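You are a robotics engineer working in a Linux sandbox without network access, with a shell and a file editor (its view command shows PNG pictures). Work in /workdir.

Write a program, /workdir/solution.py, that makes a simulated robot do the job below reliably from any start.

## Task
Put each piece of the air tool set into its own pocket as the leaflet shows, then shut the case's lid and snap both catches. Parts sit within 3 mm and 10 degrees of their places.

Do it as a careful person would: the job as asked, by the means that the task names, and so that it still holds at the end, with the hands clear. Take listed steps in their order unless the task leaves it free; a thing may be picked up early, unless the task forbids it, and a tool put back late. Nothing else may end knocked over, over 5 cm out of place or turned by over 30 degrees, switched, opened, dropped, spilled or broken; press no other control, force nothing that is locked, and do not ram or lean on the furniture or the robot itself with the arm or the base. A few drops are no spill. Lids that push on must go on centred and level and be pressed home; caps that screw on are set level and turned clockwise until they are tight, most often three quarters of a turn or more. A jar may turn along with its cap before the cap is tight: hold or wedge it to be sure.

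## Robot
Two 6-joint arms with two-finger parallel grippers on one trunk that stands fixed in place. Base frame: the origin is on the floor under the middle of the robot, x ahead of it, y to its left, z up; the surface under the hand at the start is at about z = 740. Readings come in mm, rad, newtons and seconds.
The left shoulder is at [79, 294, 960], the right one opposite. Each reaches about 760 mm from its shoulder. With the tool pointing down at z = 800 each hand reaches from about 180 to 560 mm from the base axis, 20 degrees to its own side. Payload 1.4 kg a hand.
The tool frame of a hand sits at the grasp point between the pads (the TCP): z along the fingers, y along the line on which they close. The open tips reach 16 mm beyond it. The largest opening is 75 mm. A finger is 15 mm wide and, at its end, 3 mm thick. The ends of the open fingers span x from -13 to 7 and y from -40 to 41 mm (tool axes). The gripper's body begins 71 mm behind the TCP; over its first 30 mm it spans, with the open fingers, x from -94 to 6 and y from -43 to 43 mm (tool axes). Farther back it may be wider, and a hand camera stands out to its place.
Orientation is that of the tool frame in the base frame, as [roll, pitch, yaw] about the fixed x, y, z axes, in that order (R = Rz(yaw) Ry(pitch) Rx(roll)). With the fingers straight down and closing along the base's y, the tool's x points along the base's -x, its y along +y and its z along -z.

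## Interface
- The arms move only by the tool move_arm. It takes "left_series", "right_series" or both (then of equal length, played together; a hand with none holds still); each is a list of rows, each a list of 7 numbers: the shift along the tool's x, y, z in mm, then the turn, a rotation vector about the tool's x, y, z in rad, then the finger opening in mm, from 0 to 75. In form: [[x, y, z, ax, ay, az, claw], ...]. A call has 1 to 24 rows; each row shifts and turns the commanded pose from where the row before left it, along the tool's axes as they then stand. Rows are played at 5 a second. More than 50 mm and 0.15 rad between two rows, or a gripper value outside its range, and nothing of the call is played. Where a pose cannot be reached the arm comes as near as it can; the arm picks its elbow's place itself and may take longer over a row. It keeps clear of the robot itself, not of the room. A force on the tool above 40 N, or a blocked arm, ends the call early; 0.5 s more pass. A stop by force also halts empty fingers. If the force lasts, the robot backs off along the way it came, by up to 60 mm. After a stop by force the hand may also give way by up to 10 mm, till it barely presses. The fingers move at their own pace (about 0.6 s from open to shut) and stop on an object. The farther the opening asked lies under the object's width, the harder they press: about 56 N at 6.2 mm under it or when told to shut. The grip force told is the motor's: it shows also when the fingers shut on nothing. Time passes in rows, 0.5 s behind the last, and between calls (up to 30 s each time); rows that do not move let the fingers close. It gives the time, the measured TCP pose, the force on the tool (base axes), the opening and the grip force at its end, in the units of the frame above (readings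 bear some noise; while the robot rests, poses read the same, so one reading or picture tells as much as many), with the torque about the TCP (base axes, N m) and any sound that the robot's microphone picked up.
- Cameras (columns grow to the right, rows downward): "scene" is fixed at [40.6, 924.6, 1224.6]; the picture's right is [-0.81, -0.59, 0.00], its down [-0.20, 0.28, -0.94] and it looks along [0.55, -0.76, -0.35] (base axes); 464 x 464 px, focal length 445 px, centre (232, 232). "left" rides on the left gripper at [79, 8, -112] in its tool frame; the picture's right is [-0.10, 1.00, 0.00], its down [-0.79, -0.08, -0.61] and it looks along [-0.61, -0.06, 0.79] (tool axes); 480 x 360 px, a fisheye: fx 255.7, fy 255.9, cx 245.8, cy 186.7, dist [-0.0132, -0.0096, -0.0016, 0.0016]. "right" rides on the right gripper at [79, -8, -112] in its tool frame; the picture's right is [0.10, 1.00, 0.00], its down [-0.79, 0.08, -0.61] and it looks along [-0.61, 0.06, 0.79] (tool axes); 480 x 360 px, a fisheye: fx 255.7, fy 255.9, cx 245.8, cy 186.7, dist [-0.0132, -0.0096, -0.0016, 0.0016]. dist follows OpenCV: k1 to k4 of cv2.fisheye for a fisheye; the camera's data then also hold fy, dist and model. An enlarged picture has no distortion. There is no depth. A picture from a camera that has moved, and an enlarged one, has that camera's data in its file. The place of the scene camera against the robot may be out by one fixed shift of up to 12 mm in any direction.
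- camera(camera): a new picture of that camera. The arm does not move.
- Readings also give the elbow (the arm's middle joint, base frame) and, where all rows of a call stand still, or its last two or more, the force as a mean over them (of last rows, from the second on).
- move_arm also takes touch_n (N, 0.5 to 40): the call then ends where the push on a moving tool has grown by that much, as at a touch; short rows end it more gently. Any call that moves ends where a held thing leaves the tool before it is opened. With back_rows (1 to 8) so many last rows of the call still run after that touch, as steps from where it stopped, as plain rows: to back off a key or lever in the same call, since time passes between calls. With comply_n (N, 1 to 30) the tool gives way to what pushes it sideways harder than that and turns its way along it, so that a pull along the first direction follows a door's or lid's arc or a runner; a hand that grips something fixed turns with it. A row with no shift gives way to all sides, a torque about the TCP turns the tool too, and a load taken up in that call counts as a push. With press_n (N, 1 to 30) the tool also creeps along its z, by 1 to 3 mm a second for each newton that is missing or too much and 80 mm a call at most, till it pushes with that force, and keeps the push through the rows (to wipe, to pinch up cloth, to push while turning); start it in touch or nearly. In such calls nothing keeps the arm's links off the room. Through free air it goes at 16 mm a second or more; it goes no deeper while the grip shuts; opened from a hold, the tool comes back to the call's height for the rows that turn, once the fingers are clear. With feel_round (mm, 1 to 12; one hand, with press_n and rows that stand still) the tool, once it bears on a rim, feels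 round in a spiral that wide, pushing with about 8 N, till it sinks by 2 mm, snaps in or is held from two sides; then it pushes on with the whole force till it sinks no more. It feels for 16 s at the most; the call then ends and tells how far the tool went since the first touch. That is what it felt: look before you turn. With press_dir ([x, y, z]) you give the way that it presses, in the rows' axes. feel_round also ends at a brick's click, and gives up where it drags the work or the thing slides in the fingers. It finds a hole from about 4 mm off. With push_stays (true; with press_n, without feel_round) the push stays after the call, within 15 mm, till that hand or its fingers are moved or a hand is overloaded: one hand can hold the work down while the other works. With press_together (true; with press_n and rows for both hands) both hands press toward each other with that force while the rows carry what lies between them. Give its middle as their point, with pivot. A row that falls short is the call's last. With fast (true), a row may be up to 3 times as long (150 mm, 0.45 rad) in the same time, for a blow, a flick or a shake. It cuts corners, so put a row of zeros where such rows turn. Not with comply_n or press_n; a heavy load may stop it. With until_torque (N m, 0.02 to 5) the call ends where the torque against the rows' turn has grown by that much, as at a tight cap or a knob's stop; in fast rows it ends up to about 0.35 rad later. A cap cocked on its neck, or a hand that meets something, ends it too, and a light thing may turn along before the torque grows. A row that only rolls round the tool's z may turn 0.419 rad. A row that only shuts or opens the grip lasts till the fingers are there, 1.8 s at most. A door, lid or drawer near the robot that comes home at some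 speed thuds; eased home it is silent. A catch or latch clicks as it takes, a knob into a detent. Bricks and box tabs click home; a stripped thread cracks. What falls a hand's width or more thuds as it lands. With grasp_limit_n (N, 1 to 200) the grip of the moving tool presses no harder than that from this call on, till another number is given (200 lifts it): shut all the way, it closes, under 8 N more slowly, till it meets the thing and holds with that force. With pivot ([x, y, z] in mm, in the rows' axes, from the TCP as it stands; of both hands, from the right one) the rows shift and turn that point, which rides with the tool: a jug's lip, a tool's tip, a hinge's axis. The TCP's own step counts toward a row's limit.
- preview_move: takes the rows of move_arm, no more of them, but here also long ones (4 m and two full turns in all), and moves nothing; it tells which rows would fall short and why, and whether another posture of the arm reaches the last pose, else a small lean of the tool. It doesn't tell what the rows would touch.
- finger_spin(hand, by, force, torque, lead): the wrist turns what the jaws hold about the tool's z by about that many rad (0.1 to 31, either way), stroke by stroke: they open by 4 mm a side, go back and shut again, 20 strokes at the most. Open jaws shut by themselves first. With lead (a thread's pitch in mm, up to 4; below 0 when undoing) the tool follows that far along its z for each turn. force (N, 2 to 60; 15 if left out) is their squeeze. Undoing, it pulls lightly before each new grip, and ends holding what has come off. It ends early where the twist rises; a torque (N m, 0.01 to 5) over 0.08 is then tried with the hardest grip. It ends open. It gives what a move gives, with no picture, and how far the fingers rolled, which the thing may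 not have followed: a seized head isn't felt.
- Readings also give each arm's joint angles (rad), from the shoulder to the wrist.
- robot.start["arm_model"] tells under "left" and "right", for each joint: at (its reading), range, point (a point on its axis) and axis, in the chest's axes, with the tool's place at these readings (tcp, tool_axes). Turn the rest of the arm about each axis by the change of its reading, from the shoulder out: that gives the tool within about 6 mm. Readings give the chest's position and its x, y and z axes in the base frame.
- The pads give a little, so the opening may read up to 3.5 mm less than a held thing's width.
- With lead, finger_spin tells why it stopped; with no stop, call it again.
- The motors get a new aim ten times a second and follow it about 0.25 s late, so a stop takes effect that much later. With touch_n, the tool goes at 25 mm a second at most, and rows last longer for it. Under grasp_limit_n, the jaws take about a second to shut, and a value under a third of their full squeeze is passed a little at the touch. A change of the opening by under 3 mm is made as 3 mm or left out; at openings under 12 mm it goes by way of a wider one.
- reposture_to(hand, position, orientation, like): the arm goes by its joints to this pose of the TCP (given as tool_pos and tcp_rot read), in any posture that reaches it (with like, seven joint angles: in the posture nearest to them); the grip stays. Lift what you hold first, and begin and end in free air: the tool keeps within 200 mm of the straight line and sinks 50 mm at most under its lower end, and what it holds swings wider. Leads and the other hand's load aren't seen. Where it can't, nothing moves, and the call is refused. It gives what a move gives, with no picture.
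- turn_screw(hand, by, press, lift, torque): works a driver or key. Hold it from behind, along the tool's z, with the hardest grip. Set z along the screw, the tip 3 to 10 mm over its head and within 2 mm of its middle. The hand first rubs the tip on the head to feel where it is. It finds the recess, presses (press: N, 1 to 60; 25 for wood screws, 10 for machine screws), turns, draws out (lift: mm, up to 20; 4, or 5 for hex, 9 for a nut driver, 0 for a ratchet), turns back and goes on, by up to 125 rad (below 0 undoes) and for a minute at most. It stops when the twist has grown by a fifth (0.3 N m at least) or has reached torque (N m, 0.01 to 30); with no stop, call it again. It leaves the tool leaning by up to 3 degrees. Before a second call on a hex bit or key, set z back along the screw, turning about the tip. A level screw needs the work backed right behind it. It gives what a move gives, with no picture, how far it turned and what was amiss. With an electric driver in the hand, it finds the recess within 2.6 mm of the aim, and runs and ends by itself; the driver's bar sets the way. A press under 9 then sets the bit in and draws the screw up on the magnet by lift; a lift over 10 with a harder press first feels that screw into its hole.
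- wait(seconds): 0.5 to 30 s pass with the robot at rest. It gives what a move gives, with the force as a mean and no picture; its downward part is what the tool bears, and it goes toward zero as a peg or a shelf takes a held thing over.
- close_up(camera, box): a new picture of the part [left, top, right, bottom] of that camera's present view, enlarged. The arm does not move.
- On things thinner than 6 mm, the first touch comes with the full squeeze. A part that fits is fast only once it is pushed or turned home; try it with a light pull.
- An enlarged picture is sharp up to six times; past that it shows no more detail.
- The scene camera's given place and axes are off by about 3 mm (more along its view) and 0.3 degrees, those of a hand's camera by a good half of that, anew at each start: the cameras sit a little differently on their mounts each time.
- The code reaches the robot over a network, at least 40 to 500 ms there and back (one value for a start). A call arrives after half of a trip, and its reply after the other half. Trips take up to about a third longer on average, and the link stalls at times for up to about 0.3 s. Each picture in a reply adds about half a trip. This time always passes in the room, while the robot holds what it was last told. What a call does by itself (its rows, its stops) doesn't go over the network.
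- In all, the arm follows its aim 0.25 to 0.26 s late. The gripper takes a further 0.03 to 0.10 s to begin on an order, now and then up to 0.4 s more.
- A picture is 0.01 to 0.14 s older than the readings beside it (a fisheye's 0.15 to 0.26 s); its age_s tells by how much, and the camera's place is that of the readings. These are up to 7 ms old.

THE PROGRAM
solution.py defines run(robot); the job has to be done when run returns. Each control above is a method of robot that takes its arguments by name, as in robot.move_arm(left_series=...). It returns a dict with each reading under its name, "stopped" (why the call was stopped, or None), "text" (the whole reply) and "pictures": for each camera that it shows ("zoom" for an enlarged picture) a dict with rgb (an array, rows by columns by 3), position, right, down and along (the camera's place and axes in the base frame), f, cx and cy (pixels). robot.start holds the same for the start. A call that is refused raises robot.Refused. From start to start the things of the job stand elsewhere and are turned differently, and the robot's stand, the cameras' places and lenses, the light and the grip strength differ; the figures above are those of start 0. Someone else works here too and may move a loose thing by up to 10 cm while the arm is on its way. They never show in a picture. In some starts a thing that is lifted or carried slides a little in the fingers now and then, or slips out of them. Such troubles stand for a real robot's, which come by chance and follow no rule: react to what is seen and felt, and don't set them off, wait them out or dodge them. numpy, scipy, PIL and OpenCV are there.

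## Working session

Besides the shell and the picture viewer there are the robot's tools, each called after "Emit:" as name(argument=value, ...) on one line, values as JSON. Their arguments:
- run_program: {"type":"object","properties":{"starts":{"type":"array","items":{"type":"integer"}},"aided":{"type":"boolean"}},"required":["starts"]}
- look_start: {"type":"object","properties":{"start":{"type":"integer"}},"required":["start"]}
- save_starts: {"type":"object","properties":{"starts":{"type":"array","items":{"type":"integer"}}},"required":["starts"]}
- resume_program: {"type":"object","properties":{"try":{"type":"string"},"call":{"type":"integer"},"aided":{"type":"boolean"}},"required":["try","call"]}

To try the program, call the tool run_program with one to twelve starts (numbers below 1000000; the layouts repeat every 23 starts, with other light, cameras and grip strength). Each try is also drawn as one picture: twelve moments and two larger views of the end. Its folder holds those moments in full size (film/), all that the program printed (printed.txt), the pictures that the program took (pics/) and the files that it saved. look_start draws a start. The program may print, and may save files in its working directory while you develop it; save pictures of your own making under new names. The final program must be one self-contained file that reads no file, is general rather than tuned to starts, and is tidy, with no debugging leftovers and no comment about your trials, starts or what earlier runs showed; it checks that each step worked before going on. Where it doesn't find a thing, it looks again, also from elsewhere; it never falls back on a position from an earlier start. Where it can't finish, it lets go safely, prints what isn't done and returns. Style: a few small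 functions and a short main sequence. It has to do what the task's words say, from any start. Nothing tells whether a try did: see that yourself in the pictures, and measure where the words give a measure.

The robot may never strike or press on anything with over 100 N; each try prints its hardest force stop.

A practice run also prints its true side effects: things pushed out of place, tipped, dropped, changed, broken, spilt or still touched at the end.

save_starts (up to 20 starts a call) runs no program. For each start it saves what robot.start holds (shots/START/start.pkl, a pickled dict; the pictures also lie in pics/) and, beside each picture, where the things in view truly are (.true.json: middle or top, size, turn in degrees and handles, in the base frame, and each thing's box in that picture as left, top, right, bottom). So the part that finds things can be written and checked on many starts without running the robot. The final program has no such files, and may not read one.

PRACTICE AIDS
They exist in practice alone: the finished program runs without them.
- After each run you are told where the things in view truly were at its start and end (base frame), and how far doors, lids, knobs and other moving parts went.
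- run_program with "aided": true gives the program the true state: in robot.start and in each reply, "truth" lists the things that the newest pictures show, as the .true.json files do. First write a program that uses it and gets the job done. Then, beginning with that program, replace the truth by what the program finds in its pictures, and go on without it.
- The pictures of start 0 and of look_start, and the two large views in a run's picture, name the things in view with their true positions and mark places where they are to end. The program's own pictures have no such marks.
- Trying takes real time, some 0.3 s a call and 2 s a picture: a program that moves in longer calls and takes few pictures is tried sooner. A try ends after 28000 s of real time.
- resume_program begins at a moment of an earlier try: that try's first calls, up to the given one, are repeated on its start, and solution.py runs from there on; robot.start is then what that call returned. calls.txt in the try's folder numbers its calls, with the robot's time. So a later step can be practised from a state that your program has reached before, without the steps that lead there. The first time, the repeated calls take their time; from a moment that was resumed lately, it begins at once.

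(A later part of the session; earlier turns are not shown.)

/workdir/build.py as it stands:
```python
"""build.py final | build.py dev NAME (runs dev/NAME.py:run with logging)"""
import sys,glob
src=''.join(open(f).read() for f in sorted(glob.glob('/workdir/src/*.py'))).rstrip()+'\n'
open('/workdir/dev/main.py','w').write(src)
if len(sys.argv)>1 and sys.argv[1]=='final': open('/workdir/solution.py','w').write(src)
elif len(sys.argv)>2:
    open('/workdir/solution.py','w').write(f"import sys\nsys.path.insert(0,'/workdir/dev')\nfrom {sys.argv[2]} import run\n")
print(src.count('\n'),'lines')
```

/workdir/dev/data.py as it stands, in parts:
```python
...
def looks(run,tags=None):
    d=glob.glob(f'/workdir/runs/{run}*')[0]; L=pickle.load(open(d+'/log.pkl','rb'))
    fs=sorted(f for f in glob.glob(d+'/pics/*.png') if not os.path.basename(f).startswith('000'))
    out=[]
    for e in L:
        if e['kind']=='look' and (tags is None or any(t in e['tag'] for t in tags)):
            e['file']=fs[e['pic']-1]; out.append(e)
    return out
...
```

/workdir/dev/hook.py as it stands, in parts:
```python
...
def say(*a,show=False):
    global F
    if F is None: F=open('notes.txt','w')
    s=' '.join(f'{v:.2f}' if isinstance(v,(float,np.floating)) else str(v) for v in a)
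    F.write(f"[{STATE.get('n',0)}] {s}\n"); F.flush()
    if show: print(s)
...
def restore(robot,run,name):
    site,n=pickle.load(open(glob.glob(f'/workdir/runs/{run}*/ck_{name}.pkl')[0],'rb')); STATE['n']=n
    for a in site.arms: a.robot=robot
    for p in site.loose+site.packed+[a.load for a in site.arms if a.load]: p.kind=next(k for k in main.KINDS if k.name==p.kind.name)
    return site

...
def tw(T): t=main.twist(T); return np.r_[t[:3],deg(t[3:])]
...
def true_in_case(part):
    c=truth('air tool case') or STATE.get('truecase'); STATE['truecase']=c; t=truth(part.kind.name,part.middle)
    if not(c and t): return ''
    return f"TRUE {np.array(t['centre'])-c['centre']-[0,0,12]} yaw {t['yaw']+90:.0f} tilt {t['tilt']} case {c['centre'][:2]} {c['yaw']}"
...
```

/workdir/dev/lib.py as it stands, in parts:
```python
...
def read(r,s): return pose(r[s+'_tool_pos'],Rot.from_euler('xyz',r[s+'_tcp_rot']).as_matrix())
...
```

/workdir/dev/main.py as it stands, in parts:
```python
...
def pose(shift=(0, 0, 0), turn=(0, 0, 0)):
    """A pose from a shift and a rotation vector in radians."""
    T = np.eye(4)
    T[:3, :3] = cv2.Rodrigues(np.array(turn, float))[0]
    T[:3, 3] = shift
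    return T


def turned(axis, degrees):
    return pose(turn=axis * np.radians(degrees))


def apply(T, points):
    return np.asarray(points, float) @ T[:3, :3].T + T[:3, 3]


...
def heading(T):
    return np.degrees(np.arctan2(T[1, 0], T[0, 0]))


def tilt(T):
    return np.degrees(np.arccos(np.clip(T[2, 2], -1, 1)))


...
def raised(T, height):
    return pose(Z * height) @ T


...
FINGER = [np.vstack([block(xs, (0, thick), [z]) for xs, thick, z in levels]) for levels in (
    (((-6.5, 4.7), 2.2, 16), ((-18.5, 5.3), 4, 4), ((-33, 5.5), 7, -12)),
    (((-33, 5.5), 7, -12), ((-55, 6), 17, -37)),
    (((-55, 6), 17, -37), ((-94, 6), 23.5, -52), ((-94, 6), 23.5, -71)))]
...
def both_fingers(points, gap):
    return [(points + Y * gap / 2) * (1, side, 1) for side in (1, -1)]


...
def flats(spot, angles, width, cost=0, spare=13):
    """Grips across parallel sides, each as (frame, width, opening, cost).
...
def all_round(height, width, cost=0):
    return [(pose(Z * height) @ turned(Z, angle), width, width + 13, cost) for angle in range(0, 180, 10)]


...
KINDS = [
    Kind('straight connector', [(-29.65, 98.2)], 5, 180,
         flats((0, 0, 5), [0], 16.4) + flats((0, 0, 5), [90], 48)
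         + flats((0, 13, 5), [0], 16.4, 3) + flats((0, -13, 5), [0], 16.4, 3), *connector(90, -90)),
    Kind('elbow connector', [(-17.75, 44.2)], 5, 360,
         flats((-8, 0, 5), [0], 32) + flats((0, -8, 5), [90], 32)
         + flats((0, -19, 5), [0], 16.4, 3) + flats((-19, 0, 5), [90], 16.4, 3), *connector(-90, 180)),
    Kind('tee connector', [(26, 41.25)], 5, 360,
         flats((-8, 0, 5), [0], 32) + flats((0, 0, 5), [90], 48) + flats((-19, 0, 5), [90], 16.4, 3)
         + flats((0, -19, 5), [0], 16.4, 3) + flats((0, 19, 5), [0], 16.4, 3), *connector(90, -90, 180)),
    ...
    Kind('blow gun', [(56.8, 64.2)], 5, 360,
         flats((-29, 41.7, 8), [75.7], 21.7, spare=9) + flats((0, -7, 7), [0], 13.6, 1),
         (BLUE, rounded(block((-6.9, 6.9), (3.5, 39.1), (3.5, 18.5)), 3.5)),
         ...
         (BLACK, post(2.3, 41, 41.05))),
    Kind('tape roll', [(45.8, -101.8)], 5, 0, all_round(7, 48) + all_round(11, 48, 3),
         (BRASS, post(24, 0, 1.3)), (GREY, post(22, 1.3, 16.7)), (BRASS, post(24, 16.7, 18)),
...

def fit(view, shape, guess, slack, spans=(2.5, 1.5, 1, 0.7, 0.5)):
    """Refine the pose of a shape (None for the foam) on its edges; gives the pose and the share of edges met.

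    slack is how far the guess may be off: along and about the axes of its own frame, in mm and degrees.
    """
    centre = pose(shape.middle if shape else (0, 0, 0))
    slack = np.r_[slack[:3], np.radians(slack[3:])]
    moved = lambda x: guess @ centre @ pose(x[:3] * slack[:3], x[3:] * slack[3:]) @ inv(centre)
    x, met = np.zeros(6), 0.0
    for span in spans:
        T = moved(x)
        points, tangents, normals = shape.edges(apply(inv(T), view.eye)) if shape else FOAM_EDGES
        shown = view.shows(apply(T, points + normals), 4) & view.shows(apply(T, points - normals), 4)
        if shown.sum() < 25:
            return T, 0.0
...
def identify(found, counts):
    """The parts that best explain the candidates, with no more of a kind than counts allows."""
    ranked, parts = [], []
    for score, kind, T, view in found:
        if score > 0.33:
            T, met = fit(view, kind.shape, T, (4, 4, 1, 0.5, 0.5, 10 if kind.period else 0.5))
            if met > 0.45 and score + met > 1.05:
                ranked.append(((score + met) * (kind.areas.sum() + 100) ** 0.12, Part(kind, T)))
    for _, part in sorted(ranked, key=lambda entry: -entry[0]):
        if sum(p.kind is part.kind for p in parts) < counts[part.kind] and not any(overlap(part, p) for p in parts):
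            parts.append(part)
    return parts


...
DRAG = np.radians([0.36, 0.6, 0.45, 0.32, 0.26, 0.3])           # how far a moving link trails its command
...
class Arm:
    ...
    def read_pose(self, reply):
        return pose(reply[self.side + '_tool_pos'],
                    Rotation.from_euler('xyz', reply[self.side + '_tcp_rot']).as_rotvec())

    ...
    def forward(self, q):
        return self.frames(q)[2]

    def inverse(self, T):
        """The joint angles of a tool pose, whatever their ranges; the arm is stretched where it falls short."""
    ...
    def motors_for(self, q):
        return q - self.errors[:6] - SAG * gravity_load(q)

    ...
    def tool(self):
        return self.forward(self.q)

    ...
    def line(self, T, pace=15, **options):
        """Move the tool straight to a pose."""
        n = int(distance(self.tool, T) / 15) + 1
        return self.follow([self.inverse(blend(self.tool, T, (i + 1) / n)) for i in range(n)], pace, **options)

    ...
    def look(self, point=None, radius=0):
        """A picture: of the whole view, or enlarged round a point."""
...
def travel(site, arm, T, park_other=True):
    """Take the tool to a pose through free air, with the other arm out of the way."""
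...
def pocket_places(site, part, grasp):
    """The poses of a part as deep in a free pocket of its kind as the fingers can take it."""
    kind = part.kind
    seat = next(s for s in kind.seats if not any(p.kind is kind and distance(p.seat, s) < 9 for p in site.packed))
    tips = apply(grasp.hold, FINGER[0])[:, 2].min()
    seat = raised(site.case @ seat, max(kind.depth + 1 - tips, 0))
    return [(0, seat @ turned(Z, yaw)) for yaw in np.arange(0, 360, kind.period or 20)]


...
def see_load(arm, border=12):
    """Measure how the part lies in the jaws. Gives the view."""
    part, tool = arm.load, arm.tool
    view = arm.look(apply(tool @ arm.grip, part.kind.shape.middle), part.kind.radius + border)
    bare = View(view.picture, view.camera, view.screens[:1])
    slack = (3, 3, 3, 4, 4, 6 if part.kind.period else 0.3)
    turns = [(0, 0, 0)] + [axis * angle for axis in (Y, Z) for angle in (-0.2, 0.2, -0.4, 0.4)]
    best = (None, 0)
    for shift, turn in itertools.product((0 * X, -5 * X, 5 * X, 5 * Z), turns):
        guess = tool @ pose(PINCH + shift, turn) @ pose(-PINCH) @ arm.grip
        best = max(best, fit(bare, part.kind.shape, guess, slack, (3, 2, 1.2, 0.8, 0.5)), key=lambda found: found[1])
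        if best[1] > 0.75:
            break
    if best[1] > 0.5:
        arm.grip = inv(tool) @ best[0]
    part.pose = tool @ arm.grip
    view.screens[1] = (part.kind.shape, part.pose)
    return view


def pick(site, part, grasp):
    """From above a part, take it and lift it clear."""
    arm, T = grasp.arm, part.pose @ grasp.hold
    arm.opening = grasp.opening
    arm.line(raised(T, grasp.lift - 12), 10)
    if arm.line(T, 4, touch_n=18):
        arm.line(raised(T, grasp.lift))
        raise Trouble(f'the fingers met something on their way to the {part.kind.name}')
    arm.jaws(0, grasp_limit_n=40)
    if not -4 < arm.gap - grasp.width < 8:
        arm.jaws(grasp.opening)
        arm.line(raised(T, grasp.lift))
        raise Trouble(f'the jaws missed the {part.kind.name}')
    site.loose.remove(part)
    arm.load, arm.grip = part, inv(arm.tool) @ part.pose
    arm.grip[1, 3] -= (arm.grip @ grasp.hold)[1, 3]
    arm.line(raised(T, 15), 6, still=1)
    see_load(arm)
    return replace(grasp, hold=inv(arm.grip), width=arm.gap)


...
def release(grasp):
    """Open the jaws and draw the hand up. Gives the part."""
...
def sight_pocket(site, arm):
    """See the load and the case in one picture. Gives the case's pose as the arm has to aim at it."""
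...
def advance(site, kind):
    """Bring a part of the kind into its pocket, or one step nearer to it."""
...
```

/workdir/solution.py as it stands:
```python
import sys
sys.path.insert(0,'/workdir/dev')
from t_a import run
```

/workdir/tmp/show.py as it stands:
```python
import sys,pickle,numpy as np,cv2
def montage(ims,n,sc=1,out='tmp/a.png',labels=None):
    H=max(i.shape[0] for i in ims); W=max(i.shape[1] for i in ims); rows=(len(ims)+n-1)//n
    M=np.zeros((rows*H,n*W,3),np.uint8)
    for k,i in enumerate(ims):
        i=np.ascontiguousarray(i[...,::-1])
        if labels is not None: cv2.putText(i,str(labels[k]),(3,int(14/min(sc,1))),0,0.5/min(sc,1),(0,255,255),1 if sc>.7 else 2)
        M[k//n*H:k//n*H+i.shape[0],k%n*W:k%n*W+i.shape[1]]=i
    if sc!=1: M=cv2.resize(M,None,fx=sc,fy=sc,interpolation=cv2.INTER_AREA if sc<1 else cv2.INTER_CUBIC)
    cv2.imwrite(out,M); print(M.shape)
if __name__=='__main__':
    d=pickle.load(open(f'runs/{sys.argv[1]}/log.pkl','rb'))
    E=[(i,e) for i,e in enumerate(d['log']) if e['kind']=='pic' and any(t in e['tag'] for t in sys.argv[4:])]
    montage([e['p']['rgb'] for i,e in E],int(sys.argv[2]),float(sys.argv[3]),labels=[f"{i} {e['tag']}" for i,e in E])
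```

View /workdir/tmp/a.png

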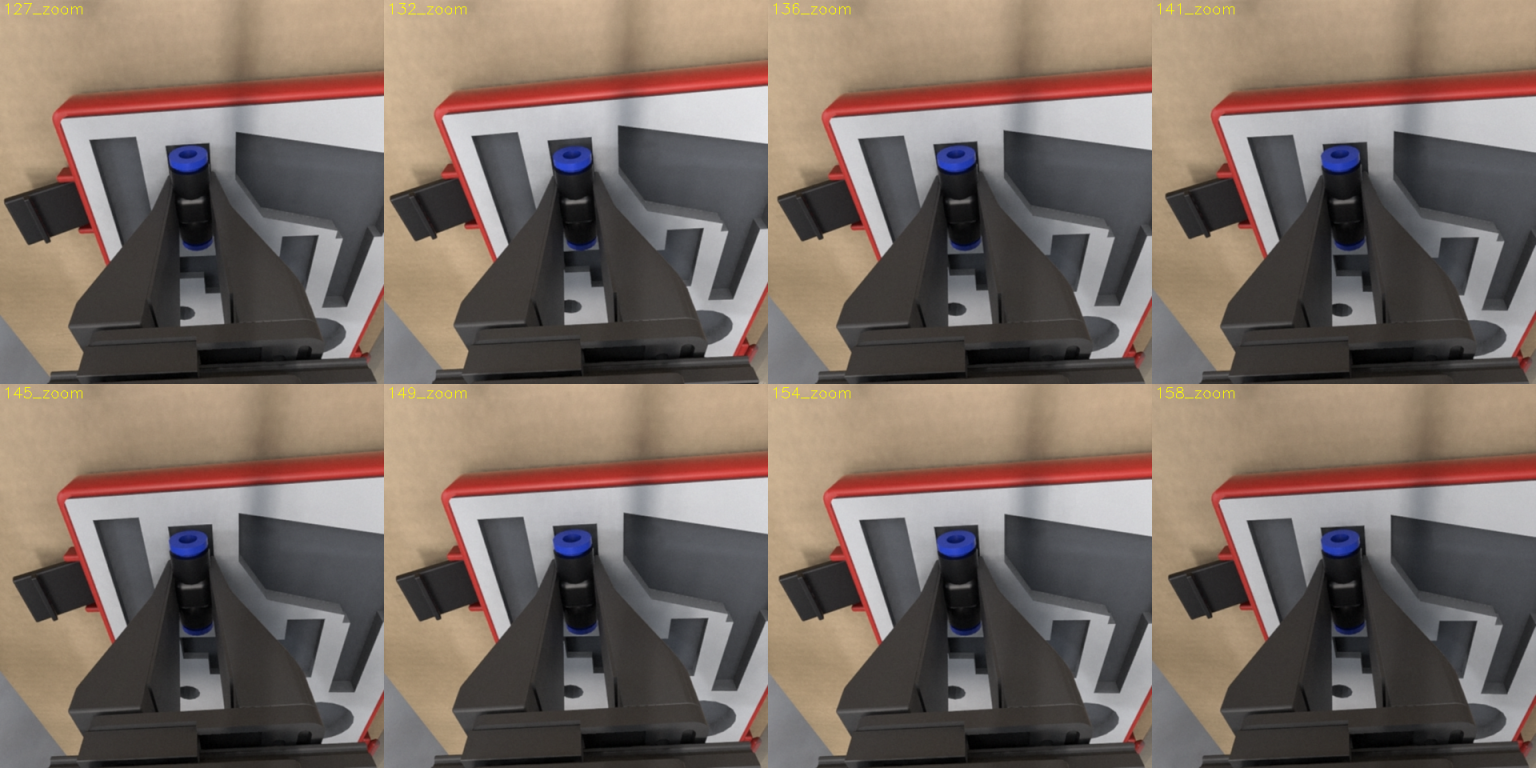

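```bash
cd /workdir; cat > tmp/t.py <<'E'
import sys; sys.path[:0]=['dev','tmp']
from data import *
np.set_printoptions(precision=2)
for e in looks('015',['see_load','look_at'])[-17:]:
    print(e['n'],e['tag'][:4],np.degrees(e['motors']-e['command']),np.degrees(e['play']),np.degrees(e['motors']))
print(np.degrees(DRAG))
E
python3 tmp/t.py; cat dev/t_fric.py tmp/lags.py
```

```text
70 look [-0.1  -0.55  0.02  0.11 -0.12  0.2 ] [-0.15 -0.05 -0.02  0.03  0.05  0.05] [ 45.67  32.08 107.78  36.82  91.59 -14.74]
75 see_ [-0.09  1.08 -0.12  0.32 -0.22 -0.34] [ 0.14  0.05  0.02 -0.03 -0.05 -0.05] [ 45.51  35.57 107.03  34.3   91.75 -15.19]
77 see_ [ 0.1  -0.25 -0.57  0.47  0.04 -0.25] [ 0.15  0.05 -0.02  0.03  0.05 -0.05] [ -6.06  17.79 134.77  22.83  89.12 -10.41]
82 look [-0.19  0.51 -0.69  0.59 -0.38 -0.12] [-0.15  0.05 -0.02  0.03 -0.05 -0.05] [ -3.97  16.57 131.24  28.7   91.58  -8.75]
87 see_ [ 0.08  0.77  0.22 -0.12  0.3   0.39] [ 0.15  0.05  0.02 -0.03  0.05  0.05] [ -5.06  21.16 131.48  24.06  91.75  -6.24]
89 see_ [ 0.18 -0.26 -0.49  0.64  0.28 -0.26] [ 0.15 -0.05  0.02 -0.03  0.05 -0.05] [-21.88  21.47 129.19  26.22  89.71   3.7 ]
94 look [ 0.16 -0.5   0.5  -0.12 -0.21  0.18] [-0.15 -0.05  0.02  0.03 -0.05 -0.05] [-19.93  19.32 127.78  29.15  91.76   5.25]
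99 see_ [ 0.34  0.8  -0.04  0.08  0.35  0.52] [ 0.15  0.05  0.02 -0.03  0.02  0.05] [-20.6   23.05 128.6   24.98  91.79   4.52]
101 see_ [-0.02 -0.33 -1.16  0.55  0.11  0.6 ] [-0.15 -0.05  0.02 -0.03  0.05  0.05] [ 40.59  51.07  71.1   54.8   90.51 -52.76]
104 see_ [ 0.2  -0.46 -1.01  1.05  0.3  -0.35] [ 0.15 -0.05 -0.02  0.03  0.05 -0.05] [ 39.87  51.89  74.39  50.26  89.97 -52.64]
108 see_ [ 0.11 -0.6  -0.93  0.56  0.45  0.42] [ 0.13 -0.05 -0.02  0.03  0.05  0.05] [ 39.75  51.78  74.4   50.02  88.72 -54.09]
112 see_ [-0.01 -0.64 -0.85  0.57  0.51  0.32] [ 0.13 -0.05 -0.02  0.03  0.05  0.05] [ 39.28  52.7   72.71  52.16  87.93 -54.43]
116 see_ [ 0.1  -0.7  -0.51  0.19  0.58 -0.08] [ 0.03 -0.05 -0.02  0.03  0.05 -0.05] [ 39.22  53.6   71.32  53.57  87.27 -54.07]
120 see_ [-0.01 -0.85 -0.5   0.33 -0.07  0.13] [-0.15 -0.05 -0.02  0.03 -0.02  0.05] [ 39.4   53.63  70.93  53.9   87.3  -54.46]
124 see_ [-0.23 -0.29 -0.78  0.65 -0.18 -0.28] [-0.13 -0.05 -0.02  0.03 -0.05 -0.05] [ 39.41  53.12  71.78  53.14  87.46 -54.03]
128 see_ [ 0.12 -0.65 -0.84  0.36  0.15  0.31] [ 0.15 -0.05 -0.02  0.03  0.05  0.05] [ 38.9   53.83  70.51  54.12  87.01 -54.39]
132 see_ [-0.05 -0.66 -0.98  0.7   0.32  0.31] [-0.15 -0.05 -0.02  0.03  0.05  0.03] [ 38.9   54.47  69.29  55.66  86.21 -55.01]
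[0.36 0.6  0.45 0.32 0.26 0.3 ]
from hook import *
from main import *
@wrap
def run(robot):
    arm=Arm(robot,'right'); arm.run([],still=3)
    T=hand((430,-120,860),20,-10); q=arm.inverse(T)
    arm.run(np.linspace(arm.command,q,14)[1:]); out={}
    for j,st in((0,.05),(1,.12),(2,.1),(3,.1)):
        c=q.copy(); R=[]
        for s in [1]*16+[-1]*24+[1]*8:
            c=c.copy(); c[j]+=np.radians(s*st); arm.run([c]); R.append(np.degrees(np.r_[c-q,arm.motors-q]))
        out[j]=np.array(R)
    pickle.dump(out,open('/workdir/tmp/fr.pkl','wb'))
import sys,pickle,glob; sys.path.insert(0,'/workdir/dev')
from main import *
np.set_printoptions(precision=2,suppress=True,linewidth=200)
def lags(run):
    L=pickle.load(open(glob.glob(f'/workdir/runs/{run}*')[0]+'/log.pkl','rb'))
    class R: start=L[0]['start']
    A={s:Arm(R,s) for s in('left','right')}; C={s:A[s].forward(A[s].command) for s in A}; out=[]
    for e in L:
        if e['kind']!='move': continue
        for s in A:
            if s+'_series' not in e['kw']: continue
            a=A[s]; c0=a.inverse(C[s])
            for r in e['kw'][s+'_series']: C[s]=C[s]@pose(r[:3],r[3:6])
            m=a.inverse(a.read_pose(e['r'])); c=a.inverse(C[s])
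            out.append((e['n'],s,np.degrees(c-c0),np.degrees(m-a.motors),np.degrees(c-m),m,e['r'])); a.motors=m
    return out
if __name__=='__main__':
    for n,s,dc,dm,lag,m,r in lags(sys.argv[1]):
        if int(sys.argv[2])<=n<=int(sys.argv[3]): print(n,s[0],' '.join(f'{v:6.2f}' for v in dm),'|',' '.join(f'{v:5.2f}' for v in lag),'|',' '.join(f'{v:4.1f}' for v in m[1:4]))
```

```bash
cd /workdir; python3 - <<'E'
p='src/c_vision.py'; s=open(p).read()
s=s.replace('''def fit(view, shape, guess, slack, spans=(2.5, 1.5, 1, 0.7, 0.5)):
    """Refine the pose of a shape (None for the foam) on its edges; gives the pose and the share of edges met.

    slack is how far the guess may be off: along and about the axes of its own frame, in mm and degrees.
    """
    centre = pose(shape.middle if shape else (0, 0, 0))
''','''def fit(view, shape, guess, slack, spans=(2.5, 1.5, 1, 0.7, 0.5), yaw=0):
    """Refine the pose of a shape (None for the foam) on its edges; gives the pose and the share of edges met.

    slack is how far the guess may be off, in mm and degrees: along and about its own axes, turned by yaw.
    """
    centre = pose(shape.middle if shape else (0, 0, 0)) @ turned(Z, yaw)
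''')
s=s.replace("(4, 4, 1, 0.5, 0.5, 10 if kind.period else 0.5)","(4, 4, 0.2, 0.3, 0.3, 10 if kind.period else 0.3)")
open(p,'w').write(s)
p='src/h_handle.py'; s=open(p).read()
s=s.replace("""    slack = (3, 3, 3, 4, 4, 6 if part.kind.period else 0.3)
""","""    slack, across = (0.7, 3, 3, 2, 0.3, 4 if part.kind.period else 0.1), heading(inv(arm.grip) @ turned(Z, 90))
""")
s=s.replace("""        best = max(best, fit(bare, part.kind.shape, guess, slack, (3, 2, 1.2, 0.8, 0.5)), key=lambda found: found[1])
""","""        found = fit(bare, part.kind.shape, guess, slack, (3, 2, 1.2, 0.8, 0.5), across)
        best = max(best, found, key=lambda entry: entry[1])
""")
s=s.replace("""    arm.load, arm.grip = part, inv(arm.tool) @ part.pose
    arm.grip[1, 3] -= (arm.grip @ grasp.hold)[1, 3]
""","""    arm.load, arm.grip = part, pose((inv(arm.tool) @ T)[:3, 3] * (1, 0, 1)) @ inv(grasp.hold)
""")
open(p,'w').write(s)
p='src/g_grasp.py'; s=open(p).read()
s=s.replace("tips = apply(grasp.hold, FINGER[0])[:, 2].min()","tips = apply(grasp.hold, np.vstack(both_fingers(FINGER[0], grasp.opening)))[:, 2].min()")
open(p,'w').write(s)
p='src/b_models.py'; s=open(p).read()
s=s.replace("""flats((0, 0, 5), [0], 16.4) + flats((0, 0, 5), [90], 48)
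         + flats((0, 13, 5), [0], 16.4, 3) + flats((0, -13, 5), [0], 16.4, 3)""","""flats((0, 0, 6.5), [0], 16.4) + flats((0, 0, 7), [90], 48)
         + flats((0, 13, 5), [0], 16.4, 3) + flats((0, -13, 5), [0], 16.4, 3)""")
s=s.replace("flats((-8, 0, 5), [0], 32) + flats((0, -8, 5), [90], 32)","flats((-8, 0, 7), [0], 32) + flats((0, -8, 7), [90], 32)")
s=s.replace("flats((-8, 0, 5), [0], 32) + flats((0, 0, 5), [90], 48)","flats((-8, 0, 7), [0], 32) + flats((0, 0, 7), [90], 48)")
s=s.replace("flats((-29, 41.7, 8), [75.7]","flats((-29, 41.7, 9), [75.7]").replace("all_round(7, 48) + all_round(11, 48, 3)","all_round(9, 48)")
open(p,'w').write(s)
E
cat > dev/t_feel.py <<'E'
from hook import *
from main import *
def lag(arm,r=None): return np.round(np.degrees(arm.motors-arm.command),2).tolist()
def trial(site,grasp,place):
    arm=grasp.arm; robot=arm.robot; place=inv(site.case)@place; STATE['place']=place
    travel(site,arm,raised(site.case@place@grasp.hold,18-place[2,3])); case=main.sight_pocket(site,arm)
    for off in ((0,2.5),(2.5,-2),(-2.5,0),(0,0)):
        aim=case@pose((*off,0))@place@inv(arm.grip)
        arm.line(raised(aim,8-place[2,3]),4); arm.line(raised(aim,-place[2,3]),2,still=1); say('lag',lag(arm)); main.sight_pocket(site,arm)
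        t=STATE['last']['time']; down=(inv(arm.tool)[:3,:3]@-Z).tolist(); cmd=arm.command.copy()
        arm.run([],still=4,press_n=8,feel_round=4,press_dir=down); say('felt',STATE['last']['time']-t,lag(arm)); case=main.sight_pocket(site,arm)
        m=arm.motors.copy(); arm.command=m.copy(); arm.line(raised(arm.tool,25),6,still=1); say('up lag',lag(arm))
        C=arm.forward(arm.command)
        r=robot.reposture_to(hand=arm.side,position=C[:3,3].tolist(),orientation=Rotation.from_matrix(C[:3,:3]).as_euler('xyz').tolist())
        arm.motors=arm.inverse(arm.read_pose(r)); say('repost',lag(arm),r['time']-t)
    aim=case@place@inv(arm.grip); arm.line(raised(aim,8-place[2,3]),4); arm.line(raised(aim,-place[2,3]),2,still=1); say('lag',lag(arm))
    arm.run([],still=4,press_n=8,feel_round=4,press_dir=down); arm.command=arm.motors.copy(); main.sight_pocket(site,arm)
    part=release(grasp); part.seat=place; part.pose=site.case@place; site.packed.append(part)
    arm.look(part.middle,60); say(true_in_case(part))
main.insert=trial
@wrap
def run(robot):
    site=restore(robot,'015','cal')
    main.advance(site,KINDS[0]); main.advance(site,KINDS[5])
E
python3 build.py dev t_feel; sed -n 66,68p runs/015_start0/calls.txt
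```

```text
1214 lines
66 128.5 s close_up
67 128.7 s close_up
68 135.0 s move_arm
```

Emit:
resume_program(try="015_start0", call=67, aided=true)

```text
start 0: the program ran to its end; ended at 433 s after 91 calls; force stops 0; side effects: none; picture: runs/016_start0/film.png
truly, at the start (base frame, mm): blow gun middle [572.0, 222.0, 751.0], turned -126.0 degrees; dial gauge middle [402.0, -404.0, 752.0], turned -106.0 degrees; thread tape roll middle [334.0, -261.0, 749.0], turned 45.0 degrees; tire chuck middle [381.0, 187.0, 749.0], turned -83.0 degrees; quick coupler middle [438.0, -474.0, 762.0], turned -139.0 degrees; hex reducer middle [502.0, -338.0, 755.0], turned -112.0 degrees; quick coupler middle [422.0, -235.0, 762.0], turned 79.0 degrees; hex reducer middle [388.0, -562.0, 755.0], turned -29.0 degrees; steel nipple middle [533.0, -224.0, 760.0], turned 174.0 degrees; steel nipple middle [477.0, -286.0, 760.0], turned 15.0 degrees; steel nipple middle [352.0, -470.0, 760.0], turned -169.0 degrees; tee connector middle [309.0, 181.0, 748.0], turned -68.0 degrees; elbow connector middle [483.0, 343.0, 748.0], turned 121.0 degrees; straight connector middle [313.0, 79.0, 748.0], turned 123.0 degrees; left case catch middle [346.0, 35.0, 757.0], turned to 60.0 degrees (shut 0.0, open 60.0); air tool case middle [452.0, -50.0, 752.0], turned -90.0 degrees
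truly, at the end (base frame, mm): blow gun middle [572.0, 222.0, 751.0], turned -126.0 degrees; dial gauge middle [402.0, -404.0, 752.0], turned -106.0 degrees; thread tape roll middle [334.0, -261.0, 749.0], turned 45.0 degrees; tire chuck middle [381.0, 187.0, 749.0], turned -83.0 degrees; quick coupler middle [438.0, -474.0, 762.0], turned -139.0 degrees; hex reducer middle [502.0, -338.0, 755.0], turned -112.0 degrees; quick coupler middle [422.0, -235.0, 762.0], turned 79.0 degrees; hex reducer middle [388.0, -562.0, 755.0], turned -29.0 degrees; steel nipple middle [450.0, -89.0, 772.0], turned -92.0 degrees; steel nipple middle [477.0, -286.0, 760.0], turned 15.0 degrees; steel nipple middle [352.0, -470.0, 760.0], turned -169.0 degrees; tee connector middle [309.0, 181.0, 748.0], turned -68.0 degrees; elbow connector middle [483.0, 343.0, 748.0], turned 121.0 degrees; straight connector middle [423.0, 49.0, 767.0], turned 90.0 degrees; right case catch middle [346.0, -135.0, 757.0], turned to 60.0 degrees (shut 0.0, open 60.0); air tool case middle [451.0, -50.0, 752.0], turned -90.0 degrees
truly, parts that move: left case catch turns from 0 (shut) to 60 (open) degrees: 60 at the start, 60 to 60 on the way, 60 at the end; right case catch turns from 0 (shut) to 60 (open) degrees: 60 at the start, 60 to 60 on the way, 60 at the end; clear case lid turns from 0 (shut) to 108 (open) degrees: 108 at the start, 108 to 108 on the way, 108 at the end
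real 166.87 cpu 9.06 calls 158 pics 26
```

```bash
cd /workdir; cat runs/016_start0/notes.txt | grep -v "load pic" | cut -c1-330 | sed 's/case \[45.*//'
```

```text
[70]   again pic 1 straight connector (array([ 2.6, -3.4,  0.7]), -1)
[70] PICK straight connector left [303.3  82.  748.2] z0 -0.04 yaw -56 pitch 0 w 16.40 t 137.30
[77]     pocket met 0.89 miss [ 2.5  0.1 26.2  0.4 -0.  -0.1] z 21.32 F [-4.2  3.8  1.2] mid [-27.2  98.2  29.6] TRUE [-24.  98.  29.] yaw 180 tilt 1 
[79] lag [-0.03, -0.62, -0.57, 0.34, 0.42, 0.24]
[80]     pocket met 0.87 miss [ 1.5  3.   5.4  0.6 -0.2  0.6] z 0.56 F [0.3 0.  1.4] mid [-28.2 101.1   8.8] TRUE [-24. 101.   9.] yaw 181 tilt 1 
[81]    reply: None ['the left tool went since the first touch: [0.5, 0.4, -0.6]']
[81] felt 18.30 [0.66, -2.03, 2.77, -3.33, 2.21, 0.04]
[82]     pocket met 0.89 miss [ 2.9  3.5  4.5  1.6 -2.9 -0.2] z -0.38 F [ 0.  -1.4 11.1] mid [-27.2 101.4   7.9] TRUE [-24. 102.   8.] yaw 180 tilt 3 
[83] up lag [-0.1, 2.5, 2.46, -3.44, -0.65, 0.05]
[84] repost [-0.1, 1.09, 0.61, -0.16, -0.16, 0.01] 21.60
[86] lag [0.28, -0.81, -0.5, 0.66, 0.52, 0.38]
[87]     pocket met 0.89 miss [2.3 0.2 5.5 0.5 0.1 0.3] z 0.68 F [-0.6  0.3  2. ] mid [-27.3  98.3   8.9] TRUE [-25.  98.   9.] yaw 180 tilt 1 
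[88]    reply: None ['the left tool went since the first touch: [0.4, 0.4, -0.7]']
[88] felt 17.90 [1.43, -4.04, 6.2, -6.59, 2.58, 0.63]
[89]     pocket met 0.90 miss [ 4.2  0.1  4.5 -0.2 -4.2 -0.1] z -0.30 F [ 2.4 -2.6 13.1] mid [-26.   98.3   7.9] TRUE [-23.  98.   8.] yaw 180 tilt 5 
[90] up lag [-0.29, 2.79, 1.82, -2.48, -1.16, 0.2]
[91] repost [-0.21, 1.54, -0.22, 0.54, -0.09, 0.14] 21.10
[93] lag [0.19, -1.17, 0.21, 0.01, 0.3, 0.14]
[94]     pocket met 0.89 miss [-2.6 -0.9  5.6 -0.1 -0.1 -0.5] z 0.75 F [-0.6 -0.5  1.9] mid [-32.3  97.3   9. ] TRUE [-29.  97.   9.] yaw 180 tilt 2 
[95]    reply: None ['the left tool went since the first touch: [2.8, 0.3, -4.2]']
[95] felt 18.00 [0.92, -0.69, 0.89, -1.93, 1.65, 1.1]
[96]     pocket met 0.89 miss [ 0.9  0.   2.9 -1.4 -1.6  0.1] z -1.93 F [-3.1  4.   9.7] mid [-29.   98.4   6.3] TRUE [-26.  97.   5.] yaw 180 tilt 5 
[97] up lag [-0.08, 2.86, 1.79, -3.35, -0.42, -0.02]
[98] repost [-0.23, 1.02, 0.34, -0.05, 0.06, -0.15] 21.30
[100] lag [-0.15, -1.14, -0.21, 0.42, 0.02, 0.19]
[101]     pocket met 0.89 miss [-2.  -3.   5.6 -1.4 -0.  -0.2] z 0.72 F [-1.7  2.9  3.2] mid [-31.6  95.4   9. ] TRUE [-28.  95.   9.] yaw 180 tilt 3 
[102]    reply: None ['the left tool went since the first touch: [1.0, -1.1, -3.3]']
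[102] felt 18.00 [0.74, -5.19, 8.72, -9.66, 2.49, 0.55]
[103]     pocket met 0.89 miss [ 0.8 -4.9  2.8 -4.6 -5.8 -0.7] z -2.03 F [-0.3 -1.9 11.4] mid [-29.7  94.    6.1] TRUE [-26.  94.   6.] yaw 179 tilt 9 
[104] up lag [-0.65, 2.99, 0.96, -1.34, -0.98, -0.63]
[105] repost [-0.35, 1.01, 0.71, -0.76, -0.12, -0.47] 21.40
[107] lag [0.06, -1.11, 0.32, -0.34, -0.06, -0.11]
[108]    reply: None ['the left tool went since the first touch: [0.5, 0.8, -0.3]']
[109]     pocket met 0.88 miss [ 1.6 -1.  -0.6 -1.6 -0.9  0.1] z -5.43 F [-2.1  1.3 10.6] mid [-28.2  97.5   2.8] TRUE [-25.  99.   4.] yaw 180 tilt 3 
[112] TRUE [-25.  98.   3.] yaw 180 tilt 0 
[116]   again pic 14 steel nipple (array([2.1, 3.9, 0. ]), 0)
[116] PICK steel nipple right [ 528.6 -215.3  760.4] z0 -0.10 yaw -33 pitch 0 w 16.40 t 289.90
[123]     pocket met 0.96 miss [ 2.2 -0.2 26.3  1.   0.6 -0.3] z 18.30 F [-2.1 -1.5  1.1] mid [-22.9 -31.   38.8] TRUE [-22. -31.  41.] yaw -59 tilt 0 
[125] lag [-0.2, -0.36, 0.01, 0.04, 0.01, -0.09]
[126]     pocket met 0.93 miss [ 0.5  0.   7.4 -0.1  0.2  0.2] z -0.56 F [-3.1 -2.3 -0.1] mid [-24.4 -32.2  20. ] TRUE [-23. -33.  22.] yaw -59 tilt 1 
[127]    reply: None ['the right tool went since the first touch: [-0.1, 1.0, -1.6]']
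[127] felt 18.30 [0.88, -4.65, 8.39, -8.68, 2.18, 1.36]
[128]     pocket met 0.95 miss [ 0.2  1.7  8.2 -2.5 -1.7 -2. ] z 0.19 F [ 3.4 -0.8 11. ] mid [-27.  -31.8  20.7] TRUE [-23. -32.  20.] yaw -59 tilt 2 
[129] up lag [0.24, 2.74, 2.37, -0.45, -1.62, -0.08]
[130] repost [-0.03, 1.09, 0.41, -0.11, -0.08, -0.11] 21.80
[132] lag [0.12, -0.82, 0.29, -0.4, 0.04, 0.21]
[133]     pocket met 0.94 miss [ 0.1 -1.4  3.7  5.4  2.6  0.8] z -4.31 F [-0.3 -1.1  1.5] mid [-21.3 -33.6  16.1] TRUE [-20. -34.  18.] yaw -57 tilt 5 
[134]    reply: None ['the right tool went since the first touch: [-0.2, 0.3, -0.4]']
[134] felt 18.80 [-0.01, -2.0, 4.46, -5.53, -0.58, 0.53]
[135]     pocket met 0.90 miss [ 4.  -4.3 -6.   3.3 -0.8 -1. ] z -13.96 F [ 0.   0.3 10.2] mid [-18.  -32.3   6.5] TRUE [-20. -33.  11.] yaw -57 tilt 4 
[136] up lag [0.09, 2.76, 1.86, -3.39, 0.16, -0.12]
[137] repost [-0.04, 1.46, -0.12, 0.18, -0.03, -0.01] 22.30
[139] lag [-0.15, -0.77, 0.1, 0.08, -0.06, -0.21]
[140]     pocket met 0.95 miss [-5.4  5.9  7.2  2.   2.   2.6] z -0.78 F [ 0.  -1.   1.1] mid [-31.4 -34.2  19.7] TRUE [-31. -35.  22.] yaw -56 tilt 2 
[141]    reply: None ['the right tool went since the first touch: [0.1, 0.6, -0.3]']
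[141] felt 18.10 [0.21, -1.96, 2.9, -3.36, 0.6, 0.21]
[142]     pocket met 0.94 miss [-3.6  5.   4.7  1.1  1.2  3.3] z -3.26 F [ 1.2 -0.4  9.8] mid [-30.1 -33.3  17.3] TRUE [-30. -34.  20.] yaw -56 tilt 1 
[143] up lag [-0.12, 2.96, 1.49, -1.71, -0.16, -0.1]
[144] repost [-0.13, 0.92, 0.42, -0.16, -0.09, -0.09] 21.60
[146] lag [-0.1, -0.62, -0.36, 0.5, -0.32, -0.12]
[147]     pocket met 0.96 miss [-1.6  1.7  6.9  0.5  0.3 -1. ] z -1.10 F [-0.8  0.   0.5] mid [-26.7 -33.4  19.4] TRUE [-27. -34.  22.] yaw -60 tilt 1 
[148]    reply: None ['the right tool went since the first touch: [0.1, 0.5, -0.5]']
[148] felt 18.00 [0.24, -2.88, 4.67, -5.52, 0.52, 0.54]
[149]     pocket met 0.93 miss [-0.2  1.1  5.7 -0.4 -1.2 -0.6] z -2.30 F [ 2.1  0.6 11. ] mid [-26.  -32.7  18.2] TRUE [-26. -33.  21.] yaw -60 tilt 3 
[150] up lag [-0.05, 2.87, 2.38, -1.71, -0.19, -0.23]
[151] repost [-0.03, 0.91, 0.2, 0.11, -0.04, -0.07] 21.40
[153] lag [0.06, -0.49, -0.38, 0.49, 0.1, 0.03]
[154]    reply: None ['the right tool went since the first touch: [0.6, 0.8, -0.5]']
[155]     pocket met 0.93 miss [ 0.   1.2  5.5  0.4 -0.8 -0. ] z -2.48 F [1.7 0.9 9.8] mid [-25.6 -32.5  18. ] TRUE [-26. -33.  21.] yaw -60 tilt 2 
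[158] TRUE [ -1. -39.   8.] yaw -2 tilt 90 
[158] real 166.87 cpu 9.06 calls 158 pics 26
```

```bash
cd /workdir; cat tmp/plot.py | head -30; python3 - <<'E'
import pickle,numpy as np
np.set_printoptions(precision=2,suppress=True,linewidth=220)
o=pickle.load(open('/workdir/tmp/fr.pkl','rb'))
for j in (1,3):
    R=o[j]; print('joint',j)
    print(' cmd',R[:,j]); 
    for k in range(6): print('  m',k,R[:,6+k])
E
```

```text
import numpy as np,cv2
COL=[(0,0,220),(0,160,0),(220,0,0),(0,160,200),(200,0,200),(120,120,0),(0,0,0)]
def plot(series,title='',W=460,H=330,yr=None):
    im=np.full((H,W,3),255,np.uint8); a=np.concatenate([np.c_[x,y] for x,y in series]); lo,hi=a.min(0),a.max(0)
    if yr: lo[1],hi[1]=yr
    P=lambda x,y:(int(40+(x-lo[0])/(hi[0]-lo[0]+1e-9)*(W-50)),int(H-20-(y-lo[1])/(hi[1]-lo[1]+1e-9)*(H-40)))
    for k in(0,1):
        st=min((s*10.**e for e in range(-3,4) for s in(1,2,5) if (hi[k]-lo[k])/(s*10.**e)<9))
        for v in np.arange(np.ceil(lo[k]/st)*st,hi[k],st):
            p,q=(P(v,lo[1]),P(v,hi[1])) if k==0 else (P(lo[0],v),P(hi[0],v)); cv2.line(im,p,q,(220,220,220)); cv2.putText(im,f'{v:.3g}' if abs(v)>1e-9 else '0',(p[0]-10,H-5) if k==0 else (2,p[1]+4),0,.35,(0,0,0))
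    for (x,y),c in zip(series,COL*9):
        pts=np.array([P(*v) for v in zip(x,y)]); cv2.polylines(im,[pts],False,c)
        for p in pts: cv2.circle(im,tuple(map(int,p)),2,c,-1)
    cv2.putText(im,title,(45,14),0,.45,(0,0,0)); return im
def save(ims,n):
    ims=ims+[ims[0]*0]*(-len(ims)%n); cv2.imwrite('/workdir/tmp/a.png',np.vstack([np.hstack(ims[i:i+n]) for i in range(0,len(ims),n)]))
joint 1
 cmd [ 0.12  0.24  0.36  0.48  0.6   0.72  0.84  0.96  1.08  1.2   1.32  1.44  1.56  1.68  1.8   1.92  1.8   1.68  1.56  1.44  1.32  1.2   1.08  0.96  0.84  0.72  0.6   0.48  0.36  0.24  0.12  0.   -0.12 -0.24 -0.36 -0.48
 -0.6  -0.72 -0.84 -0.96 -0.84 -0.72 -0.6  -0.48 -0.36 -0.24 -0.12  0.  ]
  m 0 [-0.06 -0.06 -0.07 -0.05 -0.06 -0.09 -0.09  0.01 -0.06 -0.06 -0.05 -0.1  -0.17 -0.06 -0.07 -0.07 -0.03 -0.03 -0.07 -0.03 -0.08 -0.08 -0.09 -0.08 -0.1  -0.05 -0.08 -0.1  -0.12 -0.01 -0.02 -0.19 -0.07 -0.08 -0.09 -0.18
 -0.11 -0.13 -0.13 -0.13 -0.13 -0.16 -0.16 -0.14 -0.15 -0.08 -0.15 -0.12]
  m 1 [-0.21 -0.08 -0.05 -0.    0.13  0.2   0.2   0.51  0.63  0.63  1.08  1.2   1.29  1.27  1.3   1.3   1.29  1.38  1.36  1.39  1.39  1.4   1.39  1.4   1.43  1.35  1.35  1.35  1.3   1.19  1.19  1.08  0.87  0.94  0.96  0.25
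  0.17  0.26  0.09  0.09  0.08  0.08  0.04  0.05  0.07  0.03  0.08  0.1 ]
  m 2 [ 0.32  0.08  0.03 -0.02  0.03 -0.07 -0.07 -0.08 -0.06 -0.06 -0.17 -0.22 -0.25 -0.19 -0.15 -0.15 -0.12 -0.1  -0.11 -0.18 -0.21 -0.2  -0.25 -0.33 -0.32 -0.25 -0.26 -0.23 -0.26 -0.15 -0.22 -0.23 -0.2  -0.33 -0.37 -0.12
 -0.03 -0.19 -0.09 -0.09 -0.11 -0.04  0.07  0.05  0.02 -0.   -0.06  0.12]
  m 3 [-0.2   0.3   0.21  0.21  0.15  0.17  0.17  0.07  0.04  0.04  0.32  0.31  0.25  0.19  0.02  0.02 -0.   -0.    0.03  0.2   0.21  0.19  0.32  0.15  0.12  0.12  0.14  0.12  0.24 -0.13 -0.06  0.15  0.11  0.29  0.3  -0.05
 -0.05  0.12 -0.02 -0.02 -0.   -0.07 -0.14 -0.14 -0.13  0.17  0.17 -0.14]
  m 4 [-0.09 -0.13 -0.12 -0.12 -0.13 -0.13 -0.13 -0.03 -0.05 -0.05 -0.1  -0.17 -0.12 -0.16 -0.17 -0.17 -0.16 -0.17 -0.18 -0.06 -0.19 -0.19 -0.12 -0.12 -0.12 -0.11 -0.12 -0.12 -0.11  0.12  0.12 -0.09  0.01 -0.01 -0.01 -0.06
 -0.05 -0.06 -0.02 -0.02 -0.02 -0.02 -0.02 -0.02 -0.02 -0.07 -0.08 -0.07]
  m 5 [-0.03 -0.03 -0.04 -0.02 -0.02 -0.06 -0.06 -0.01 -0.08 -0.08 -0.   -0.05 -0.06 -0.01 -0.08 -0.08 -0.04 -0.03 -0.08 -0.04 -0.09 -0.09 -0.04 -0.09 -0.11 -0.06 -0.09 -0.1  -0.07  0.03  0.02 -0.08 -0.03 -0.04 -0.04 -0.09
 -0.08 -0.09  0.01  0.01  0.01 -0.01 -0.02 -0.   -0.01 -0.1  -0.17 -0.15]
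joint 3
 cmd [ 0.1  0.2  0.3  0.4  0.5  0.6  0.7  0.8  0.9  1.   1.1  1.2  1.3  1.4  1.5  1.6  1.5  1.4  1.3  1.2  1.1  1.   0.9  0.8  0.7  0.6  0.5  0.4  0.3  0.2  0.1  0.  -0.1 -0.2 -0.3 -0.4 -0.5 -0.6 -0.7 -0.8 -0.7 -0.6 -0.5
 -0.4 -0.3 -0.2 -0.1  0. ]
  m 0 [-0.04 -0.04 -0.06 -0.05 -0.04  0.02  0.02  0.02 -0.01 -0.03  0.01  0.01  0.03  0.03  0.08  0.08  0.08  0.09  0.08  0.08  0.07 -0.1  -0.04 -0.03 -0.04 -0.01 -0.04 -0.03  0.03  0.03  0.03 -0.08  0.01 -0.05 -0.02 -0.03
 -0.04 -0.07 -0.08 -0.12 -0.13 -0.13 -0.08 -0.08 -0.08 -0.03 -0.01  0.  ]
  m 1 [0.06 0.06 0.13 0.14 0.13 0.1  0.1  0.1  0.02 0.12 0.1  0.1  0.12 0.12 0.14 0.14 0.14 0.12 0.14 0.14 0.15 0.03 0.15 0.13 0.15 0.06 0.05 0.06 0.11 0.11 0.12 0.07 0.11 0.12 0.12 0.11 0.13 0.09 0.08 0.1  0.09 0.08 0.09
 0.06 0.06 0.06 0.06 0.06]
  m 2 [-0.09 -0.09 -0.2  -0.24 -0.22 -0.17 -0.16 -0.16 -0.04 -0.19 -0.17 -0.15 -0.15 -0.16 -0.2  -0.2  -0.2  -0.16 -0.18 -0.2  -0.21 -0.1  -0.24 -0.2  -0.24 -0.18 -0.12 -0.14 -0.22 -0.2  -0.19 -0.13 -0.17 -0.14 -0.19 -0.18
 -0.21 -0.12 -0.09 -0.09 -0.11 -0.06 -0.07 -0.02 -0.01  0.11  0.09  0.06]
  m 3 [ 0.01  0.01  0.17  0.6   0.59  0.57  0.55  0.55  0.92  1.07  1.08  1.06  1.45  1.47  1.48  1.48  1.48  1.47  1.46  1.48  1.48  1.08  1.22  1.19  1.22  0.9   0.85  0.86  0.72  0.7   0.68  0.27  0.26  0.23 -0.13 -0.13
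 -0.12 -0.46 -0.49 -0.5  -0.48 -0.51 -0.5  -0.52 -0.54 -0.19 -0.17 -0.15]
  m 4 [ 0.03  0.03  0.02  0.04  0.04  0.03  0.03  0.03 -0.01 -0.03 -0.02 -0.02  0.06  0.06  0.07  0.07  0.07  0.07  0.07  0.07  0.06 -0.03 -0.03 -0.03 -0.03  0.02  0.01  0.01  0.03  0.03  0.03  0.   -0.07 -0.   -0.   -0.
 -0.01 -0.06 -0.06  0.01 -0.05 -0.05  0.02  0.01  0.01  0.09  0.04  0.04]
  m 5 [-0.01 -0.01 -0.03 -0.02 -0.   -0.06 -0.06 -0.06 -0.08 -0.1  -0.06 -0.06 -0.04 -0.04  0.02  0.02  0.02  0.02  0.02  0.02  0.   -0.11 -0.05 -0.05 -0.05  0.03  0.    0.01  0.01  0.01  0.01 -0.05 -0.08 -0.02  0.01 -0.01
 -0.01 -0.11 -0.12 -0.05 -0.06 -0.05 -0.   -0.01 -0.01 -0.    0.02  0.03]
```

```bash
cd /workdir; cat > dev/t_feel.py <<'E'
from hook import *
from main import *
def trial(site,grasp,place):
    arm=grasp.arm; robot=arm.robot; place=inv(site.case)@place; STATE['place']=place
    travel(site,arm,raised(site.case@place@grasp.hold,18-place[2,3])); case=main.sight_pocket(site,arm)
    # contact on plain foam gives the depth bias
    aim=case@pose((12,12,-place[2,3]))@place@inv(arm.grip); arm.line(raised(aim,10),5); arm.line(raised(aim,-6),2,still=1)
    case=main.sight_pocket(site,arm); eye=(arm.tool@arm.mount)[:3,3]; foot=arm.load.pose[:3,3]; z=(inv(case)@arm.load.pose)[2,3]
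    fix=inv(arm.tool)[:3,:3]@((eye-foot)*-z/(eye-foot)[2]); say('fix',fix); arm.line(raised(arm.tool,18),6)
    grip=pose(fix)@arm.grip
    for i in range(24):
        mode=i%3
        aim=case@place@pose(Z*-place[2,3])@inv(grip)
        arm.line(raised(aim,12),5)
        if mode==0: arm.line(raised(aim,-11),2,still=1)
        else:
            arm.line(raised(aim,-3),2)
            R=(0,4,7)[mode]; n=24
            path=[arm.inverse(pose((r*np.cos(a),r*np.sin(a),-3-8*k/n))@aim) for k in range(1,n+1) for a in [k*np.pi/4] for r in [R*np.sin(np.pi*k/n)**.6]]
            arm.run([arm.motors_for(q) for q in path],still=1)
        g=arm.grip; case=main.sight_pocket(site,arm); P=inv(case)@arm.tool@grip
        say('RES',mode,(P[:3,3]-place[:3,3]*(1,1,0)),'tilt',tilt(P),'slid',tw(inv(grip)@pose(fix)@arm.grip),arm.force,true_in_case(arm.load)[:42])
        arm.line(raised(aim,20),6)
    aim=case@place@inv(grip); arm.line(raised(aim,12),5); arm.line(raised(aim,-5),2,still=1)
main.insert=trial
@wrap
def run(robot):
    site=restore(robot,'015','cal')
    main.advance(site,KINDS[5])
E
python3 build.py dev t_feel
```

```text
1214 lines
```

Emit:
resume_program(try="015_start0", call=67, aided=true)

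```text
start 0: the program ran to its end; ended at 413 s after 143 calls; force stops 0; side effects: kit nipple is still touched; picture: runs/017_start0/film.png
truly, at the start (base frame, mm): blow gun middle [572.0, 222.0, 751.0], turned -126.0 degrees; dial gauge middle [402.0, -404.0, 752.0], turned -106.0 degrees; thread tape roll middle [334.0, -261.0, 749.0], turned 45.0 degrees; tire chuck middle [381.0, 187.0, 749.0], turned -83.0 degrees; quick coupler middle [438.0, -474.0, 762.0], turned -139.0 degrees; hex reducer middle [502.0, -338.0, 755.0], turned -112.0 degrees; quick coupler middle [422.0, -235.0, 762.0], turned 79.0 degrees; hex reducer middle [388.0, -562.0, 755.0], turned -29.0 degrees; steel nipple middle [533.0, -224.0, 760.0], turned 174.0 degrees; steel nipple middle [477.0, -286.0, 760.0], turned 15.0 degrees; steel nipple middle [352.0, -470.0, 760.0], turned -169.0 degrees; tee connector middle [309.0, 181.0, 748.0], turned -68.0 degrees; elbow connector middle [483.0, 343.0, 748.0], turned 121.0 degrees; straight connector middle [313.0, 79.0, 748.0], turned 123.0 degrees; left case catch middle [346.0, 35.0, 757.0], turned to 60.0 degrees (shut 0.0, open 60.0); air tool case middle [452.0, -50.0, 752.0], turned -90.0 degrees
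truly, at the end (base frame, mm): blow gun middle [572.0, 222.0, 751.0], turned -126.0 degrees; dial gauge middle [402.0, -404.0, 752.0], turned -106.0 degrees; thread tape roll middle [334.0, -261.0, 749.0], turned 45.0 degrees; tire chuck middle [381.0, 187.0, 749.0], turned -83.0 degrees; quick coupler middle [438.0, -474.0, 762.0], turned -139.0 degrees; hex reducer middle [502.0, -338.0, 755.0], turned -112.0 degrees; quick coupler middle [422.0, -235.0, 762.0], turned 79.0 degrees; hex reducer middle [388.0, -562.0, 755.0], turned -29.0 degrees; steel nipple middle [431.0, -83.0, 775.0], turned -148.0 degrees; steel nipple middle [477.0, -286.0, 760.0], turned 15.0 degrees; steel nipple middle [352.0, -470.0, 760.0], turned -169.0 degrees; tee connector middle [309.0, 181.0, 748.0], turned -68.0 degrees; elbow connector middle [483.0, 343.0, 748.0], turned 121.0 degrees; straight connector middle [313.0, 79.0, 748.0], turned 123.0 degrees; air tool case middle [452.0, -50.0, 752.0], turned -90.0 degrees; right case catch middle [346.0, -135.0, 757.0], turned to 60.0 degrees (shut 0.0, open 60.0)
truly, parts that move: left case catch turns from 0 (shut) to 60 (open) degrees: 60 at the start, 60 to 60 on the way, 60 at the end; clear case lid turns from 0 (shut) to 108 (open) degrees: 108 at the start, 108 to 108 on the way, 108 at the end; right case catch turns from 0 (shut) to 60 (open) degrees: 60 at the start, 60 to 60 on the way, 60 at the end
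real 141.89 cpu 13.95 calls 210 pics 28
```

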